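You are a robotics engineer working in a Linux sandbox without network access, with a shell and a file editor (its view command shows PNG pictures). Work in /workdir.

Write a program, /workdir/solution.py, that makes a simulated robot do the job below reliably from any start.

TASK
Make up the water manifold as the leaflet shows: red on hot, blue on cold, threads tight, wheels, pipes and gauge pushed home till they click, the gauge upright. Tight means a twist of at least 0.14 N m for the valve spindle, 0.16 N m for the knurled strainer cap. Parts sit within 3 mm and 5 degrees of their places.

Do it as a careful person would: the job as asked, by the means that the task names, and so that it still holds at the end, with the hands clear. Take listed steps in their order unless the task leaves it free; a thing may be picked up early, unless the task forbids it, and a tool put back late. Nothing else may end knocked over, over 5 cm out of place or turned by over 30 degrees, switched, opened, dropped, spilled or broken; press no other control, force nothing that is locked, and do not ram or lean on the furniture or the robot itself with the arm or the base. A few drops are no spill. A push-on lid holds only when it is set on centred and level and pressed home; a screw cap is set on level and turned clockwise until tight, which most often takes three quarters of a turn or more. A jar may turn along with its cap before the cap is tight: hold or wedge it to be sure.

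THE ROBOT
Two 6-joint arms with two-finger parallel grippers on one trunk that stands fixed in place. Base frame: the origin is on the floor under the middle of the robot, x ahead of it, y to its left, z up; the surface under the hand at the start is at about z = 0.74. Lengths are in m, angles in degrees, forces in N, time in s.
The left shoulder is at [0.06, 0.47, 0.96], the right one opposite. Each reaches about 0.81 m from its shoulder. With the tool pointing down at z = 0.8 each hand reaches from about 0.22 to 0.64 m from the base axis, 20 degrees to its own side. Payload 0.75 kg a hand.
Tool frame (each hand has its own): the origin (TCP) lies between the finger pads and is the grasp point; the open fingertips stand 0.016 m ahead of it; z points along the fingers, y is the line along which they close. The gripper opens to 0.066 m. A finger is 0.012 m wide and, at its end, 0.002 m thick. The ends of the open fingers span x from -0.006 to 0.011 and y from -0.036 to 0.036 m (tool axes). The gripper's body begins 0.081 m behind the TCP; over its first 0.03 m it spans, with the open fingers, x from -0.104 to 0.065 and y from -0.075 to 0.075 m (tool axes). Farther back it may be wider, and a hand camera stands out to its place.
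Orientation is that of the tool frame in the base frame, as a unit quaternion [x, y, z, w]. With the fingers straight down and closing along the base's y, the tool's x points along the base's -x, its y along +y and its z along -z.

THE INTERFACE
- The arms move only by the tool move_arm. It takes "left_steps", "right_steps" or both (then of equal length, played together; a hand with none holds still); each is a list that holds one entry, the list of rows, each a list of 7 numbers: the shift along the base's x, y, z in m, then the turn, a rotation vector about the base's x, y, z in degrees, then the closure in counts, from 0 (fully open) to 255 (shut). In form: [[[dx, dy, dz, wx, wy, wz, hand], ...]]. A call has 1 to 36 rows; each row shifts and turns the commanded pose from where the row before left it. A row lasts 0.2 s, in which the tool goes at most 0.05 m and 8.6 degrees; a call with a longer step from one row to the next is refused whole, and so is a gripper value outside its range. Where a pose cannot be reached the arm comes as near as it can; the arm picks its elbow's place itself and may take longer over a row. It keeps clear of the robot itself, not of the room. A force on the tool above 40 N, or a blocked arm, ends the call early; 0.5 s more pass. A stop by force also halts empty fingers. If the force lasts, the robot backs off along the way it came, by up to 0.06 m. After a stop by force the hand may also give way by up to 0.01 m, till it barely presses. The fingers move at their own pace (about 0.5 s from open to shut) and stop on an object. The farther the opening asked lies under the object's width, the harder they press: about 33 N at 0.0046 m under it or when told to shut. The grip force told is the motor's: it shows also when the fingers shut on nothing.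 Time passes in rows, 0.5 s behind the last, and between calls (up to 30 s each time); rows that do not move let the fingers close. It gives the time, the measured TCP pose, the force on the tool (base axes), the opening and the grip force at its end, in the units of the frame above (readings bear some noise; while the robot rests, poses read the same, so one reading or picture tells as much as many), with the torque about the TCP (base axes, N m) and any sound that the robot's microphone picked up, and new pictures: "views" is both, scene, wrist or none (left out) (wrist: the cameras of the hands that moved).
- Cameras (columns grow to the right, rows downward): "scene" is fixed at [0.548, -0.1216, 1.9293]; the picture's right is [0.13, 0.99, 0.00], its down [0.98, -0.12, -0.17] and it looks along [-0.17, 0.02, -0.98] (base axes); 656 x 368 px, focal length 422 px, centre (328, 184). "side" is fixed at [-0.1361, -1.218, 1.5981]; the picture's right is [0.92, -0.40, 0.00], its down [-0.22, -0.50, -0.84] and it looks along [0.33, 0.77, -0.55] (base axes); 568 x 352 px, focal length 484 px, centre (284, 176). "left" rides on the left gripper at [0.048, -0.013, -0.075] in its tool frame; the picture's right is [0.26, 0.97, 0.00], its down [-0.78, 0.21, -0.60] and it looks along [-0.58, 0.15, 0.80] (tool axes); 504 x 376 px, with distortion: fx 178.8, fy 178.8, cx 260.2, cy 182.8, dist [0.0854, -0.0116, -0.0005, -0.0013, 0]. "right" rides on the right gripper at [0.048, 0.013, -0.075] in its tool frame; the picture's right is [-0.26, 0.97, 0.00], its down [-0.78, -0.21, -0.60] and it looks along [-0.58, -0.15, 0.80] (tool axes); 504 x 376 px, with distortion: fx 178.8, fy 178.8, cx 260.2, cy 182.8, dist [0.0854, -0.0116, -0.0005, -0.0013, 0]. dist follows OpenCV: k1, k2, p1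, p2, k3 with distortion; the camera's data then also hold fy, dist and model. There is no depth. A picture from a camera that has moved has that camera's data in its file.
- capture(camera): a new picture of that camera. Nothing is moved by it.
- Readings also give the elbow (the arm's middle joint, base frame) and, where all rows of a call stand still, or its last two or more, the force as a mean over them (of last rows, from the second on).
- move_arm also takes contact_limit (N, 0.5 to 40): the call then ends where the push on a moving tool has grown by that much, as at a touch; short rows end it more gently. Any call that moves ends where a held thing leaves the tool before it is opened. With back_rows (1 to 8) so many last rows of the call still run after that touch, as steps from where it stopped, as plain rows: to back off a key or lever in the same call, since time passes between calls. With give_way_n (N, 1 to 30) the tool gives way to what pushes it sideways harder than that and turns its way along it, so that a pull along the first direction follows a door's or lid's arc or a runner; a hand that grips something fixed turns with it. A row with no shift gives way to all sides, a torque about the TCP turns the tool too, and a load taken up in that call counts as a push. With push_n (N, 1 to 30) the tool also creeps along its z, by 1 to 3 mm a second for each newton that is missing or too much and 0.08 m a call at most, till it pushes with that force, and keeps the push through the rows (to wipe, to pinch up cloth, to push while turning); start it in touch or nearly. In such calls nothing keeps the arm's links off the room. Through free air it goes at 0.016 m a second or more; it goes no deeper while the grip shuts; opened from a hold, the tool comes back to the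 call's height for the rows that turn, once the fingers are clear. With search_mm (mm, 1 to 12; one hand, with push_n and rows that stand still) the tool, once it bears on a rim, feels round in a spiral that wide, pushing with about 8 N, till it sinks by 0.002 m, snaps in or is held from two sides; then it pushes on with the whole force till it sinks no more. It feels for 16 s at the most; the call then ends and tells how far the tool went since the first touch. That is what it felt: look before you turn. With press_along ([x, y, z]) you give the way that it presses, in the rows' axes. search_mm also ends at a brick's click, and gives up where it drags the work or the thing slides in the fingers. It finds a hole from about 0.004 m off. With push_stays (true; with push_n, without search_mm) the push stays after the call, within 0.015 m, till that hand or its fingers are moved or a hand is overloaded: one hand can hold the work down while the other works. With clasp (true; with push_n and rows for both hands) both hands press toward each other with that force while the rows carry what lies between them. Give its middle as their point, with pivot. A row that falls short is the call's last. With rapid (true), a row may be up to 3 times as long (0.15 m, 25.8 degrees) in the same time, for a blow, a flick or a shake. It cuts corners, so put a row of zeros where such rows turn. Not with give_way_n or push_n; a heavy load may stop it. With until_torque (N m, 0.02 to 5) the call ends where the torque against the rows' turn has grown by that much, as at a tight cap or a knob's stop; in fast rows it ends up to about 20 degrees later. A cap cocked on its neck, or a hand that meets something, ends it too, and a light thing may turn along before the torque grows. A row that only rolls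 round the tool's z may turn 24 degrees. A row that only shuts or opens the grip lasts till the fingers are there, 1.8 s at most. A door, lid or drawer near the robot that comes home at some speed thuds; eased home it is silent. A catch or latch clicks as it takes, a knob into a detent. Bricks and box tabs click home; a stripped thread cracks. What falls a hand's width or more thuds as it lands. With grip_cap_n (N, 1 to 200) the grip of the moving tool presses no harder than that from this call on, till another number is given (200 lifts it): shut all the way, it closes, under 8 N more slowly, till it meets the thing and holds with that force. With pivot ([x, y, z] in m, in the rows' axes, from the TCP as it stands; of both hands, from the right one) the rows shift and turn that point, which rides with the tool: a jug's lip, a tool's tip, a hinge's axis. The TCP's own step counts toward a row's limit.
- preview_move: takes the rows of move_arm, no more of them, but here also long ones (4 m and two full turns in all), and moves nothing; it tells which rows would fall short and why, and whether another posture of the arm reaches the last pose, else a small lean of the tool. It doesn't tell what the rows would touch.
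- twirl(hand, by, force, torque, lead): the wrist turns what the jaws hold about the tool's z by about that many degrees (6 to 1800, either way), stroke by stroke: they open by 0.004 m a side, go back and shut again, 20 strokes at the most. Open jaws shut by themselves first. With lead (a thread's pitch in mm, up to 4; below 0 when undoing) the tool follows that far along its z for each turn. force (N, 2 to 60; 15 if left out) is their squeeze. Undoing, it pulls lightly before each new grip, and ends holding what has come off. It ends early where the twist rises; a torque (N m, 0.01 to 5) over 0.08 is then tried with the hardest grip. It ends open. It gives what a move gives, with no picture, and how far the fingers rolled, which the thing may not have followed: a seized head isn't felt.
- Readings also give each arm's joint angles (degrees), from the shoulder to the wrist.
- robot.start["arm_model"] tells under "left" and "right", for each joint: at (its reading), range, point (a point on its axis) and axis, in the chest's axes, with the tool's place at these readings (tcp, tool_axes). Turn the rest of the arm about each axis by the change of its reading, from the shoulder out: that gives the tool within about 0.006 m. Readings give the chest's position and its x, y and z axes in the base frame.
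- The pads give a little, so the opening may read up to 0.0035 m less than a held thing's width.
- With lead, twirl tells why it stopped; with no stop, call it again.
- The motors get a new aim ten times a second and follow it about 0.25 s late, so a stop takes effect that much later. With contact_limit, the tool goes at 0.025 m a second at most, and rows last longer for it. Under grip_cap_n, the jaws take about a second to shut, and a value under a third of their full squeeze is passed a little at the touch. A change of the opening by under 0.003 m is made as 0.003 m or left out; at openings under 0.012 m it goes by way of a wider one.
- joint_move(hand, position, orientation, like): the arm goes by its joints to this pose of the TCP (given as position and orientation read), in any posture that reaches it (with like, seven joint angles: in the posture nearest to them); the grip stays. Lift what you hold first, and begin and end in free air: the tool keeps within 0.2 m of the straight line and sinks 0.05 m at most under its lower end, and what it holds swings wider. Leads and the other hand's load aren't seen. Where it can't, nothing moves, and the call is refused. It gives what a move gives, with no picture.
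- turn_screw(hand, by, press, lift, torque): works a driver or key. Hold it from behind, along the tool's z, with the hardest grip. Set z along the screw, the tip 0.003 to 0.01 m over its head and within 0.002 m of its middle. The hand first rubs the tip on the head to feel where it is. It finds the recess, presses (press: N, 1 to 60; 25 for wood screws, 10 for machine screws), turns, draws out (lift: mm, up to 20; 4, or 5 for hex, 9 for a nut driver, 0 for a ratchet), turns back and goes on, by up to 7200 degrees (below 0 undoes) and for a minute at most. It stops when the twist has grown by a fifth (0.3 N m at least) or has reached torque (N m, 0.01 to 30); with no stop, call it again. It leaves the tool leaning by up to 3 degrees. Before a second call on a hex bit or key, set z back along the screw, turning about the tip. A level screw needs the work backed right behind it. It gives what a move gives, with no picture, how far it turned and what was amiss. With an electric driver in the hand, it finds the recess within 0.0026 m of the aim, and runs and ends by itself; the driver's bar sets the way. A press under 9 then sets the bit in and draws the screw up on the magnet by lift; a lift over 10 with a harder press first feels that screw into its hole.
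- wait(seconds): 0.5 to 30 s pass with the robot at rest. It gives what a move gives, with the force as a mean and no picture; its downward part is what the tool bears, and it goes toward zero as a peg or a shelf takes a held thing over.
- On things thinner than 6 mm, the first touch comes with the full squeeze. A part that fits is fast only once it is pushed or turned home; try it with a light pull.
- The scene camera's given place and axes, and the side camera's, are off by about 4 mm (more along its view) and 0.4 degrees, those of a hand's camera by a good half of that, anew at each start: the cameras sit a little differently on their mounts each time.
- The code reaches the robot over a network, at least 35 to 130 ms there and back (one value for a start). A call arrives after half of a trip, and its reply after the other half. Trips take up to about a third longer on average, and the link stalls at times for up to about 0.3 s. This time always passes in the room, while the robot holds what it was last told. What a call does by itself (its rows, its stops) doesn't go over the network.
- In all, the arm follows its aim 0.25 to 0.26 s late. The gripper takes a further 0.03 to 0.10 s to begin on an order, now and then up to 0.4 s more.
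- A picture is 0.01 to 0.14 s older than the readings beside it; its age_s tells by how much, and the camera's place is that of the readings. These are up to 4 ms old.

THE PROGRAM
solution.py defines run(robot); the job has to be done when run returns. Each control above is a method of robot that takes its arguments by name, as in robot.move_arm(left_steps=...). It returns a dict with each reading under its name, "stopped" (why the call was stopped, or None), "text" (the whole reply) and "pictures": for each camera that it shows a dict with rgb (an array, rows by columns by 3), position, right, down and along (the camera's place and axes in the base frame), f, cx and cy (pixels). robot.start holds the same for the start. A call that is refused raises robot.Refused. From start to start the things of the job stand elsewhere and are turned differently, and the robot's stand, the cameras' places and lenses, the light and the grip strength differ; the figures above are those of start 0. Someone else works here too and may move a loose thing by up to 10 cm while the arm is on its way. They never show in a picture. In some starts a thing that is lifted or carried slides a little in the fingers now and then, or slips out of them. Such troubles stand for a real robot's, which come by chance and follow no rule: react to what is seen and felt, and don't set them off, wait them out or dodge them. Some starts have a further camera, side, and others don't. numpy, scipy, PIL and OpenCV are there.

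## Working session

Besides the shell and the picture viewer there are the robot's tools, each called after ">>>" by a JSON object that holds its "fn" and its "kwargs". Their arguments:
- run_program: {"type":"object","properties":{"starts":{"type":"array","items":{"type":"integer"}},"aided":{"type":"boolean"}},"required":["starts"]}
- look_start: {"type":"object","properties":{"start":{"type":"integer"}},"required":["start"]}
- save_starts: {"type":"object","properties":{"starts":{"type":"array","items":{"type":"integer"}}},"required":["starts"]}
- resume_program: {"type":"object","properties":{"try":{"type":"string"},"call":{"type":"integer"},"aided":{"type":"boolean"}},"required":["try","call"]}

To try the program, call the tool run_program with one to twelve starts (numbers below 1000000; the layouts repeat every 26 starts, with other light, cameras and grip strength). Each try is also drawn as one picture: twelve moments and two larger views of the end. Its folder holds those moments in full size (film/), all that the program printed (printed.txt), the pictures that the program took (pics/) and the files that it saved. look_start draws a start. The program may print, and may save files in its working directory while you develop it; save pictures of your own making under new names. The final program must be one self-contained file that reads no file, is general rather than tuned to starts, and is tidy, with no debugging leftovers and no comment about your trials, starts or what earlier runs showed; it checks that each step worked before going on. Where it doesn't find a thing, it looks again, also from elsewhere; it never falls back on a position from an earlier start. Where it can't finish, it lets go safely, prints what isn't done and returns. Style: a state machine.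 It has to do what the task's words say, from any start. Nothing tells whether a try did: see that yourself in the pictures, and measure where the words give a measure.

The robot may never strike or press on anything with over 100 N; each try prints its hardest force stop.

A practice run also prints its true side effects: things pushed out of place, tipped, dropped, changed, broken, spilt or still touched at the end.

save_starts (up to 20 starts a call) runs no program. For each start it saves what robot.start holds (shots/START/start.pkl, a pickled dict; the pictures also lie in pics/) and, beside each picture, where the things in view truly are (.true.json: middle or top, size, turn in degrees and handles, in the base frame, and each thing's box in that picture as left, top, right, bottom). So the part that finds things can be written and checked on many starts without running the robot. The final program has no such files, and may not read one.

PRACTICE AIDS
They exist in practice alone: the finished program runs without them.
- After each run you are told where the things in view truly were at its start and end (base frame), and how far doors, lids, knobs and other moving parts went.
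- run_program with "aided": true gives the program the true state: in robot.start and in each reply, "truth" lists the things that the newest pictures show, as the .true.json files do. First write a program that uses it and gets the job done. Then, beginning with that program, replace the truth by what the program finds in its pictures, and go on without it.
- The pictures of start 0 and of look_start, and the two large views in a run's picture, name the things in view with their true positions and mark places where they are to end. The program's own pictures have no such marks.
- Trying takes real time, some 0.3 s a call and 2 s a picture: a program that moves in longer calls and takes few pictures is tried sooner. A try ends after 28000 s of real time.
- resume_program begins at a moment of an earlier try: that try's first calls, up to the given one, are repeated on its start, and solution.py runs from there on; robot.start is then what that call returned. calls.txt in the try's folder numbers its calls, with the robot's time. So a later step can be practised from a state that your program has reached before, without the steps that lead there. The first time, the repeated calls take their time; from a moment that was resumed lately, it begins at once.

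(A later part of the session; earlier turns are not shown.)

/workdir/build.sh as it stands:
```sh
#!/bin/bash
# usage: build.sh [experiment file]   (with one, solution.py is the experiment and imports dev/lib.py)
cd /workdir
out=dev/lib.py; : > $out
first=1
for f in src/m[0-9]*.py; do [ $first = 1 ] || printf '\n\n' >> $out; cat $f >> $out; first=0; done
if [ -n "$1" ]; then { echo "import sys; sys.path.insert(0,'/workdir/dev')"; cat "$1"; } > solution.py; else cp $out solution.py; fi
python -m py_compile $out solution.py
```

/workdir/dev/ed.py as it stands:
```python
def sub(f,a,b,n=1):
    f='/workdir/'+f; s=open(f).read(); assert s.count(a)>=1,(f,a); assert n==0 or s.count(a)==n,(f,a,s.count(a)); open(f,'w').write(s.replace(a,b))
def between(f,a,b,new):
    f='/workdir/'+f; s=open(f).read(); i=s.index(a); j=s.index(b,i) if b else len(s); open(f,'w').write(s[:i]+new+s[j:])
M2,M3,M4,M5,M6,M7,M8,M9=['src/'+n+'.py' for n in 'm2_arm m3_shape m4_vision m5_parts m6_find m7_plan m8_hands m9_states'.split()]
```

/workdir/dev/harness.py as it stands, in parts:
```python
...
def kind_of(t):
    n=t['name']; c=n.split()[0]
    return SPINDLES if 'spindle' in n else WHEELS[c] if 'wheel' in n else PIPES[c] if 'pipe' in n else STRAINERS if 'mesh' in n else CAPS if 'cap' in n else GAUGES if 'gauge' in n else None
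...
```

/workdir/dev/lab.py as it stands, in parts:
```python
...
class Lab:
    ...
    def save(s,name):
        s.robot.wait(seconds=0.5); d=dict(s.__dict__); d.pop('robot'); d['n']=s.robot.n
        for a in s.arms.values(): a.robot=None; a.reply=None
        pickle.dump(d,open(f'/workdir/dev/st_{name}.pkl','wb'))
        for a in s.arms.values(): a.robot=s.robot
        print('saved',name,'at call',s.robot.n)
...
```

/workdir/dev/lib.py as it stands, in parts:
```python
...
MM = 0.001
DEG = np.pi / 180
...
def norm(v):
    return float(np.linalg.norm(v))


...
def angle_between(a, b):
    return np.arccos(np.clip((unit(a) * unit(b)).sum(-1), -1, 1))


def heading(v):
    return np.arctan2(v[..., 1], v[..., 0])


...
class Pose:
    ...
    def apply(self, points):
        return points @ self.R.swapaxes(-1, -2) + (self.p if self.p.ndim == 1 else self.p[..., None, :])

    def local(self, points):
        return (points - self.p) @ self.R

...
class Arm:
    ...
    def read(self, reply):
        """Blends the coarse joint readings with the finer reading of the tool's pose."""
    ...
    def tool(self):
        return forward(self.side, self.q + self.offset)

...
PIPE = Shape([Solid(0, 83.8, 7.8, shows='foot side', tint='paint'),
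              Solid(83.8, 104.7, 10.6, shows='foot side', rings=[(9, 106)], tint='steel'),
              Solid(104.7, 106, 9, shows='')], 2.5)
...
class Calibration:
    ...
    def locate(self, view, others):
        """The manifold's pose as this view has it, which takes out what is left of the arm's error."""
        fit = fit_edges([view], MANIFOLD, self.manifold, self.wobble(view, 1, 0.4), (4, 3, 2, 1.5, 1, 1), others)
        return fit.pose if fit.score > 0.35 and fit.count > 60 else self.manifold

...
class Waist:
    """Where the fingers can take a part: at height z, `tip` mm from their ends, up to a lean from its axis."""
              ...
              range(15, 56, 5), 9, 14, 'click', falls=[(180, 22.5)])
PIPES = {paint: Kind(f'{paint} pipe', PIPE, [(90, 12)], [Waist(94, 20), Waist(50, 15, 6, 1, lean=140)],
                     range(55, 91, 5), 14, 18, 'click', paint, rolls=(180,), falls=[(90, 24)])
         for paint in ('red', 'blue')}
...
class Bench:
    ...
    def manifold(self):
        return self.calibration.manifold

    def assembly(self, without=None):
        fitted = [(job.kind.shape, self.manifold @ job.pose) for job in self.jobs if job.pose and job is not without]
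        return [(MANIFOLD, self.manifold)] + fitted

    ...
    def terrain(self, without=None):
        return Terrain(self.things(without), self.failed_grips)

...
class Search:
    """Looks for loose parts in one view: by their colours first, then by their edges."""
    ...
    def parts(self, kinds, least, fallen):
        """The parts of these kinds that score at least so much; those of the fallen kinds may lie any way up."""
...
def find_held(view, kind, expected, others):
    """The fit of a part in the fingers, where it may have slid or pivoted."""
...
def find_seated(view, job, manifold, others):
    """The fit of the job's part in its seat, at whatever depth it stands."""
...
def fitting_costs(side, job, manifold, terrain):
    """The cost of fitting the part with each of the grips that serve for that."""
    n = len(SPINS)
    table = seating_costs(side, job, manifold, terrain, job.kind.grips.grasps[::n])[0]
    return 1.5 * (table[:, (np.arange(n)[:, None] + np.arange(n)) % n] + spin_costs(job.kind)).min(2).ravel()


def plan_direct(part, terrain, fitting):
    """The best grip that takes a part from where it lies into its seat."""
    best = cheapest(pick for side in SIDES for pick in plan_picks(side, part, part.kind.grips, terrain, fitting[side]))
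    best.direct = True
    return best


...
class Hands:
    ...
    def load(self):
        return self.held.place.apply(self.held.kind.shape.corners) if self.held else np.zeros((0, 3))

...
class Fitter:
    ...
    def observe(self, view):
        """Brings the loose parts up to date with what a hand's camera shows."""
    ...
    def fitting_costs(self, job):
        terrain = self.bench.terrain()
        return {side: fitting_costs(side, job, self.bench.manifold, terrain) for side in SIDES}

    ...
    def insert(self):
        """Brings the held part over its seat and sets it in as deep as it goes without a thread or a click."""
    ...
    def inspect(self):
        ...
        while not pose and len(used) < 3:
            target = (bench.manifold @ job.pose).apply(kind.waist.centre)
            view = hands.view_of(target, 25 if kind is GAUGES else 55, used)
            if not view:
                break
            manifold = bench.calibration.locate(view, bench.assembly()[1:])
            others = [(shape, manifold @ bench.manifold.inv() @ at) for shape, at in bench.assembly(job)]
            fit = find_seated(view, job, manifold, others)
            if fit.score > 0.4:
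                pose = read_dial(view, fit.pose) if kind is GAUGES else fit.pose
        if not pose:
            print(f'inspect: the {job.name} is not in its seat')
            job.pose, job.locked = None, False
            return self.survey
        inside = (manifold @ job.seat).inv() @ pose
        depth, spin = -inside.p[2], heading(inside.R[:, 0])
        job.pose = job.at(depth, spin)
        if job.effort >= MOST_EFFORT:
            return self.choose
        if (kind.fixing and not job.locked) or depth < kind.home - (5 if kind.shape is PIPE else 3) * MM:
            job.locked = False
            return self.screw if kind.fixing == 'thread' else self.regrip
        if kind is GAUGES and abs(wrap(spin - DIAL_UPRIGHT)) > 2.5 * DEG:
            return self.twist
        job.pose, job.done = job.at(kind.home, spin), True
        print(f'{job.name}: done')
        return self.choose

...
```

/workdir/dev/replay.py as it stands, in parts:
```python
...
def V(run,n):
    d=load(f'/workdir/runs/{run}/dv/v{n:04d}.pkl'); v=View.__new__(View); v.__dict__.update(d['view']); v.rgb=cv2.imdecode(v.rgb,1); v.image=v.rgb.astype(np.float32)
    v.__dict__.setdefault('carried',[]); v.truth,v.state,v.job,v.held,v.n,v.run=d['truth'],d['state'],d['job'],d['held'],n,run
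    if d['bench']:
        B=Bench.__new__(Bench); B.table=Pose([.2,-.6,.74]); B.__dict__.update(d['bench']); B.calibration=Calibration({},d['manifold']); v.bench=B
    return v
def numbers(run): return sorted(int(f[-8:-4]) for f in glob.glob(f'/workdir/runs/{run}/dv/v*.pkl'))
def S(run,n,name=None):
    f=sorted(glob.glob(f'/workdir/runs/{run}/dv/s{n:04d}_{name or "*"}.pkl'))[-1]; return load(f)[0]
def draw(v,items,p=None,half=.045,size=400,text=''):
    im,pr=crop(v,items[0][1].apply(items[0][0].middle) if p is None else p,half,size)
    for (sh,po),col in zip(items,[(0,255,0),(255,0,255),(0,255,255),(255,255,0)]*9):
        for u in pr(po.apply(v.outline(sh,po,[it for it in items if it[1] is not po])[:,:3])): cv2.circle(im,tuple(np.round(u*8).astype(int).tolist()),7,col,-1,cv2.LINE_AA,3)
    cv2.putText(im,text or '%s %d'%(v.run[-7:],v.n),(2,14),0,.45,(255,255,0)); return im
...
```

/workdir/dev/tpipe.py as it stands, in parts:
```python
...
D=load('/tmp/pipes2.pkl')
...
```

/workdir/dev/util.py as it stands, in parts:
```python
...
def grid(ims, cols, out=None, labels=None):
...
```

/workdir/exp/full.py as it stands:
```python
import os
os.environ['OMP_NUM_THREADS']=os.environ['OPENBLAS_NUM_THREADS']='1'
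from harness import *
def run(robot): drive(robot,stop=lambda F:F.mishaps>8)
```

```bash
cd /workdir/dev; cat > t.py <<'E'
from tpipe import *
out=[]
for run in sorted(set(d[0] for d in D)):
    row=[]
    for n in numbers(run):
        if n<700: continue
        v=V(run,n)
        if v.state=='inspect' and v.job.kind.shape is PIPE and v.job.pose:
            C=v.bench.calibration; M=C.locate(v,v.bench.assembly()[1:])
            f=find_seated(v,v.job,M,[(s,M@v.bench.manifold.inv()@a) for s,a in v.bench.assembly(v.job)])
            row.append('%.2f:%.1f'%(f.score,(M@v.job.seat).local(f.pose.p)[2]*1000) if f.pose else '-')
    print(run,*row)
for run,(n,kind,pose),ns in D[-40:]:
    place=None; row=[]
    for m in ns[:6]:
        w=V(run,m); exp=w.tool@place if place else w.held[1]; w.carried=[(PIPE,exp)]
        fit=find_held(w,kind,exp,w.bench.assembly()); place=w.tool.inv()@fit.pose
        if w.state=='insert':
            seat=w.bench.calibration.locate(w,w.bench.assembly(w.job)[1:]+[(PIPE,fit.pose)])@w.job.seat
            mid=fit.pose.apply(PIPE.middle); t=min((t for t in w.truth if kind_of(t) is kind),key=lambda t:norm(t['centre']-mid))
            row.append('%s yaw%.1f/%d'%(seat.local(fit.pose.p)*1000,heading(fit.pose.axis)/DEG%360-180,t['yaw']+90))
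    print(run[-7:],n,*row[2:])
E
OMP_NUM_THREADS=1 python t.py
```

```text
026_start1 0.83:-17.4 0.90:-17.3 0.87:-17.2 0.83:-17.2
026_start3 0.83:-17.4 0.90:-17.3 0.82:-16.8 0.85:-16.9
029_start10 0.87:-17.3 0.85:-17.2 0.88:-17.3 0.91:-17.1
029_start15 0.88:-17.1 0.88:-17.3 0.87:-16.8 0.91:-16.9
029_start16 0.90:-17.3 0.92:-17.0 0.85:-17.1 0.87:-17.4
029_start24 0.87:-17.3 0.87:-17.3 0.88:-17.1 0.90:-17.2
029_start25 0.86:-17.2 0.94:-17.1 0.82:-16.8 0.87:-17.0
031_start36 0.87:-17.1 0.80:-17.4 0.84:-13.9 0.90:-17.1 0.91:-17.2
031_start41 0.84:-17.5 0.90:-16.8 0.89:-17.7 0.87:-17.5
032_start27 0.91:-17.3
032_start29
032_start30 0.92:-17.1
032_start32 0.89:-17.0
035_start52 0.90:-17.3 0.89:-17.5 0.89:-17.4 0.91:-17.3
035_start54 0.89:-17.3 0.91:-17.1 0.90:-17.0 0.86:-17.2
035_start57 0.85:-17.3 0.91:-17.0 0.82:-16.9 0.84:-16.8
035_start68 0.27:-20.4 0.43:-20.4 0.17:-21.2 0.88:-17.2 0.88:-16.8 0.84:-17.0 0.84:-17.3
035_start70 0.88:-14.5 0.93:-17.3 0.88:-17.1 0.92:-17.2 0.82:-17.3
035_start71 0.90:-17.0 0.86:-17.3 0.89:-17.1 0.87:-17.2
035_start73 0.90:-17.0 0.89:-17.3 0.90:-17.0 0.86:-17.1
035_start74 0.90:-17.2 0.90:-17.2 0.90:-17.1 0.90:-17.1
start41 1154 [ 1.34 -1.3   8.47] yaw-0.4/0 [  0.63  -0.35 -13.31] yaw-0.4/0
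start41 1190 [-3.71 -0.25  7.5 ] yaw-2.1/-1 [ 1.63 -0.74 -0.52] yaw-2.5/-2 [ 1.62  0.17 33.27] yaw-0.6/1
start41 1270 [ 1.94 -1.09  7.57] yaw-0.1/0 [ 2.01 -2.46  0.06] yaw-0.6/-1 [ 1.72 -2.31 -0.07] yaw-1.2/-1
start27 750 [-0.71  0.7   8.09] yaw-0.1/0 [ -0.25   0.55 -13.44] yaw-0.3/0
start29 582 [-0.62  0.22  7.06] yaw-0.2/0 [ -0.29   0.01 -15.17] yaw-0.5/0
start30 926 [-8.54  2.39 11.11] yaw0.6/-4 [ -2.98   1.42 -13.34] yaw-1.1/-5
start32 793 [-0.19  0.17  7.1 ] yaw0.1/0 [-5.39 -0.3   0.36] yaw0.2/0 [-6.28 -0.34  6.86] yaw0.2/0
start52 1101 [-1.26  0.44  6.98] yaw-0.4/0 [  0.11   0.05 -14.65] yaw-0.5/0
start52 1136 [-0.16 -1.84  8.8 ] yaw0.2/0 [  0.05   0.06 -14.8 ] yaw0.0/1
start52 1171 [ 0.54 -2.38 11.97] yaw-0.3/-1 [  0.6   -0.28 -11.79] yaw0.2/-1
start52 1231 [-1.38  1.54  8.93] yaw-1.0/0 [  0.23  -0.19 -12.12] yaw-0.9/0
start54 1088 [-7.38  1.71 13.9 ] yaw1.2/1 [-1.68  1.16 -7.89] yaw1.0/1
start54 1126 [-2.39 -0.25 12.5 ] yaw-0.2/3 [ -2.82   0.58 -10.25] yaw0.0/2
start54 1171 [-1.51  0.74  7.24] yaw-0.3/0 [ -1.02   0.13 -15.83] yaw-0.4/-1
start54 1213 [-0.54  0.07  6.83] yaw-0.2/0 [  0.51   0.08 -15.1 ] yaw-0.7/1
start57 1021 [-10.32   1.88  10.02] yaw1.5/0 [-8.4   2.16  0.28] yaw2.5/1 [-9.75 -1.41 35.55] yaw-0.9/-1
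start57 1107 [-2.91  0.29 11.7 ] yaw-0.1/0 [  0.86  -0.19 -10.69] yaw-0.6/0
start57 1149 [-2.94  0.17  7.11] yaw0.4/0 [ -0.31   0.13 -14.68] yaw0.6/0
start57 1187 [-1.44 -0.51  8.41] yaw0.5/0 [  0.01   0.05 -13.41] yaw0.6/1
start68 1056 [-4.85  1.77 12.8 ] yaw2.9/2 [-3.46  1.6  -0.83] yaw3.7/3 [-2.76  1.48 -1.26] yaw4.2/4
start68 1255 [-1.54  0.14  9.95] yaw1.7/0 [  1.38  -0.12 -12.5 ] yaw1.5/0
start68 1290 [-4.56  1.23  2.71] yaw1.0/0 [-5.14  0.77  0.73] yaw0.8/0 [-1.98  2.26  2.13] yaw0.5/-1
start68 1339 [-1.78  0.57  3.59] yaw0.8/0 [ -1.38  -0.18 -16.79] yaw1.2/0
start68 1375 [-0.56  1.16  6.35] yaw1.3/0 [  1.21   0.29 -14.73] yaw1.5/0
start70 1128 [-7.9  -0.27 14.75] yaw-1.3/-3 [-4.55 -1.35  0.1 ] yaw-2.1/-4 [-2.61 -1.   -0.34] yaw-2.2/-4
start70 1249 [-3.69  0.94  3.64] yaw0.5/1 [  0.14   0.14 -16.85] yaw0.8/1 [ 0.09 -0.2  10.75] yaw0.3/1
start70 1302 [-1.87  0.01  5.8 ] yaw-0.2/0 [  1.3   -0.07 -16.52] yaw-0.3/0
start70 1344 [-2.47  1.09  7.9 ] yaw0.7/0 [ -0.39   0.26 -14.9 ] yaw0.4/0
start71 1447 [-2.68  0.24  7.72] yaw-0.6/0 [ -0.29   0.16 -15.81] yaw-0.8/0
start71 1489 [-1.22 -0.49  5.19] yaw-1.6/-1 [ -0.23   0.21 -16.16] yaw-0.8/-1
start71 1527 [-0.91  0.92  4.57] yaw-1.0/0 [ -0.39   0.11 -16.42] yaw-0.6/0
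start71 1565 [-0.1  -0.18  7.84] yaw-0.3/0 [  0.69   0.16 -14.32] yaw-0.4/1
start73 1110 [ 0.9  -1.47  9.75] yaw-0.5/-1 [ -0.33   1.02 -10.66] yaw-0.4/-1
start73 1147 [ 1.09 -1.31  7.33] yaw-0.3/0 [  0.55   0.24 -14.93] yaw-0.5/1
start73 1182 [-0.05 -0.22  6.69] yaw-0.4/0 [  1.56  -0.25 -15.73] yaw-0.9/1
start73 1216 [-0.6   0.61  7.96] yaw-0.3/0 [ -0.35   0.16 -15.52] yaw-0.6/-1
start74 1034 [-1.63  0.75  9.19] yaw-0.3/1 [  0.4   -0.05 -14.14] yaw-1.3/0
start74 1080 [ 0.57 -0.41  7.32] yaw0.1/0 [ -0.41   0.03 -14.12] yaw0.3/0
start74 1117 [-0.3  -0.15  7.17] yaw-0.1/0 [ -0.03   0.09 -15.  ] yaw0.1/1
start74 1154 [-3.99 -0.08  1.95] yaw-0.2/0 [ -1.7   -0.99 -17.33] yaw-0.2/-1
```

```bash
cd /workdir; cat > dev/t.py <<'E'
import re,glob,collections,numpy as np
T=collections.defaultdict(list); S=collections.defaultdict(list)
for f in sorted(glob.glob('/workdir/runs/03[1-5]*/log.txt')+glob.glob('/workdir/runs/029*/log.txt')):
    L=open(f).read().split('\n'); i=0; job=''
    while i<len(L):
        m=re.match(r'\[\d+ .*\] (\w+) (.*)',L[i])
        if m: job=[k for k in 'spindle wheel cap strainer gauge pipe'.split() if k in m.group(2)][:1]
        if L[i].startswith('  seated'): S[job[0]].append((float(L[i].split()[2]),f.split('/')[-2],L[i].split()[1]))
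        if m and m.group(1)=='insert' and job!=['pipe']:
            j=i+1; helds=[]; sinks=[]
            while j<len(L) and not L[j].startswith('['):
                if L[j].startswith('  held') and not sinks: helds.append(L[j])
                if L[j].startswith('  sink'): sinks.append(float(L[j].split()[2]))
                j+=1
            t=re.search(r'tilt (\d+)',helds[-1]) if helds else None
            if t and sinks: T[job[0]].append((int(t.group(1)),len(sinks),f.split('/')[-2],L[i].split()[0]))
        i+=1
for k,v in T.items():
    print(k,len(v),'tilt',sorted(collections.Counter(x[0] for x in v).items()),'sinks',sorted(collections.Counter(x[1] for x in v).items()),[x for x in v if x[1]>2 or x[0]>3])
for k,v in S.items(): print(k,len(v),sorted(v)[:5])
E
python dev/t.py
```

```text
spindle 77 tilt [(0, 10), (1, 35), (2, 21), (3, 9), (4, 2)] sinks [(1, 75), (2, 2)] [(4, 1, '031_start36', '[581'), (4, 2, '035_start52', '[670')]
wheel 68 tilt [(0, 17), (1, 36), (2, 14), (3, 1)] sinks [(1, 66), (2, 2)] []
strainer 21 tilt [(0, 2), (1, 13), (2, 2), (4, 1), (6, 1), (178, 1), (179, 1)] sinks [(1, 21)] [(6, 1, '029_start10', '[1972'), (4, 1, '032_start30', '[582'), (178, 1, '032_start32', '[458'), (179, 1, '033_start33', '[374')]
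cap 21 tilt [(0, 13), (1, 8)] sinks [(1, 21)] []
gauge 19 tilt [(0, 5), (1, 13), (2, 1)] sinks [(1, 19)] []
spindle 84 [(0.61, '029_start10', '350'), (0.62, '029_start10', '519'), (0.62, '029_start10', '860'), (0.63, '029_start10', '1030'), (0.63, '035_start54', '686')]
wheel 68 [(0.77, '033_start34', '295'), (0.77, '033_start35', '298'), (0.78, '029_start24', '837'), (0.8, '035_start70', '916'), (0.82, '029_start0', '1022')]
strainer 21 [(0.71, '035_start73', '961'), (0.72, '033_start33', '397'), (0.72, '033_start34', '522'), (0.74, '033_start35', '371'), (0.74, '035_start57', '871')]
cap 22 [(0.68, '033_start34', '684'), (0.75, '035_start73', '1069'), (0.76, '033_start35', '510'), (0.77, '029_start25', '1030'), (0.77, '035_start74', '994')]
gauge 33 [(0.76, '033_start33', '684'), (0.76, '035_start73', '1104'), (0.78, '029_start15', '1014'), (0.78, '033_start33', '654'), (0.78, '033_start33', '672')]
pipe 73 [(0.2, '035_start68', '1243'), (0.26, '035_start68', '1237'), (0.32, '035_start68', '1240'), (0.66, '029_start10', '2252'), (0.66, '035_start57', '1182')]
```

```bash
cd /workdir; python - <<'E'
import sys; sys.path.insert(0,'dev')
from ed import *
sub(M5,"[Waist(94, 20), Waist(50, 15, 6, 1, lean=140)]","[Waist(95, 20), Waist(50, 15, 6, 1, lean=140)]")
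sub(M5,"range(55, 91, 5), 14, 18, 'click'","range(55, 91, 5), 14, 17.3, 'click'")
sub(M9,"depth < kind.home - (5 if kind.shape is PIPE else 3) * MM:","depth < kind.home - 3 * MM:")
sub(M9,"if fit.score > 0.4:\n                pose = read_dial","if fit.score > 0.48:\n                pose = read_dial")
E
./build.sh exp/full.py; cd dev; cat > t.py <<'E'
from replay import *
for run,n,look in (('035_start74',1067,1070),('035_start54',1164,1167),('035_start54',1204,None)):
    F=S(run,n,'choose'); B=F.bench
    if look:
        v=V(run,look); v.bench=B; F.observe(v)
    print(run,[(p.kind.name,(B.manifold.local(p.middle)*1000).round(1),round(p.score,2),round(angle_between(p.pose.axis,Z)/DEG,1),round(heading(p.pose.axis)/DEG,1),p.sure) for p in B.loose])
    job=next(j for j in B.jobs if not j.done)
    fit=F.fitting_costs(job)
    for p in B.loose: 
        if p.kind.shape is PIPE: print('  ',plan_direct(p,B.terrain(p),fit).cost)
E
OMP_NUM_THREADS=1 python t.py; (OMP_NUM_THREADS=1 timeout 500 python tdet2.py hand 8 0 pipe & OMP_NUM_THREADS=1 sleep 100;  OMP_NUM_THREADS=1 timeout 400 python tdet2.py over 2 0 pipe; wait)
```

```text
035_start74 [('red pipe', array([-178.7,  226.6,   12.2]), 0.62, np.float64(90.1), np.float64(179.8), True), ('blue pipe', array([-176.9,   82.5,   12.1]), 0.77, np.float64(89.8), np.float64(-179.9), True), ('red pipe', array([-176.5,  133.1,   12. ]), 0.73, np.float64(90.0), np.float64(-179.9), True)]
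   4.151127606346637
   2.6770495161709205
   3.273947705917526
035_start54 [('red pipe', array([-175.9,  133.7,   12.5]), 0.76, np.float64(90.0), np.float64(179.8), True), ('red pipe', array([-176.1,  230.3,   12.7]), 0.74, np.float64(89.9), np.float64(-179.0), True)]
   0.7118469223205615
   0.9289488074765397
035_start54 [('red pipe', array([-171.9,  133.9,   12.3]), 0.68, np.float64(89.6), np.float64(-180.0), True)]
   5.797272458630148
303 views 0.21 s each
pipe      hit 184 (sure 124) q5/25/50 [0.33, 0.64, 0.75] | miss 2 wrong 3 (sure 0) | false 56 sure 1 top [0.62, 0.54, 0.41, 0.41]
88 views 1.00 s each
pipe      hit 350 (sure   0) q5/25/50 [0.63, 0.67, 0.7] | miss 0 wrong 0 (sure 0) | false 90 sure 0 top [0.44, 0.44, 0.44, 0.43]
pipe    T hit   0 (sure   0) q5/25/50 [0.0, 0.0, 0.0] | miss 0 wrong 1 (sure 0) | false 0 sure 0 top []
```

```bash
cd /workdir/dev; cat > t.py <<'E'
from replay import *
res=pickle.load(open('/tmp/det_hand_0.pkl','rb'))
for x in res:
    if x[0]=='false' and x[3]>.45 or x[0] in('wrong','miss'): print(x[:7],x[7]*1000,round(x[8],3))
E
python t.py; cd ..; cp -r src /tmp/src_v6
```

```text
('wrong', 'pipe', False, 0.25696633271307484, False, '029_start16', 858) [ 5.45 -3.69 -1.77] 0.328
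('wrong', 'pipe', False, 0.2730004040547285, False, '029_start16', 1297) [ 5.99 -1.59 -1.95] 0.202
('miss', 'pipe', False, 0, False, '030_start10', 345) [384.81 287.74 753.95] 0.196
('false', 'pipe', np.False_, 0.5385836362838745, False, '030_start21', 515) [351.36 367.97 752.48] 0.273
('wrong', 'pipe', False, 0.2903551080614071, False, '032_start29', 37) [ 1.8  -3.26 -1.89] 0.313
('false', 'pipe', np.False_, 0.6226074695587158, True, '033_start37', 1266) [362.9  -53.35 751.29] 0.191
('miss', 'pipe', False, 0, False, '033_start37', 1266) [342.28 -70.77 748.37] 0.207
```

```bash
cd /workdir/dev; cat > t.py <<'E'
from replay import *
v=V('033_start37',1266); B=v.bench; B.loose=[]
r=Search(v,B).parts(list(PIPES.values()),.25,[])
print([(p.kind.name,p.middle*1000,p.score,p.sure) for p in r]); print([t for t in v.truth if 'pipe' in t['name']])
grid([draw(v,[(PIPE,p.pose)],half=.1,size=500) for p in r],3).save('/workdir/v/a.png')
E
python t.py
```

```text
[('blue pipe', array([362.9 , -53.35, 751.29]), 0.6226074695587158, True)]
[{'name': 'red pipe tail', 'centre': [0.387, 0.337, 0.754], 'size': [0.021, 0.021, 0.106], 'yaw': -90.0, 'tilt': 90, 'foot_top_z': [0.742, 0.766]}, {'name': 'red pipe tail', 'centre': [0.387, 0.431, 0.754], 'size': [0.021, 0.021, 0.106], 'yaw': -90.0, 'tilt': 90, 'foot_top_z': [0.742, 0.766]}, {'name': 'blue pipe tail', 'centre': [0.349, -0.07, 0.749], 'size': [0.021, 0.021, 0.106], 'yaw': 131.0, 'tilt': 88, 'foot_top_z': [0.735, 0.764]}, {'name': 'blue pipe tail', 'centre': [0.387, 0.385, 0.754], 'size': [0.021, 0.021, 0.106], 'yaw': -90.0, 'tilt': 90, 'foot_top_z': [0.742, 0.766]}]
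```

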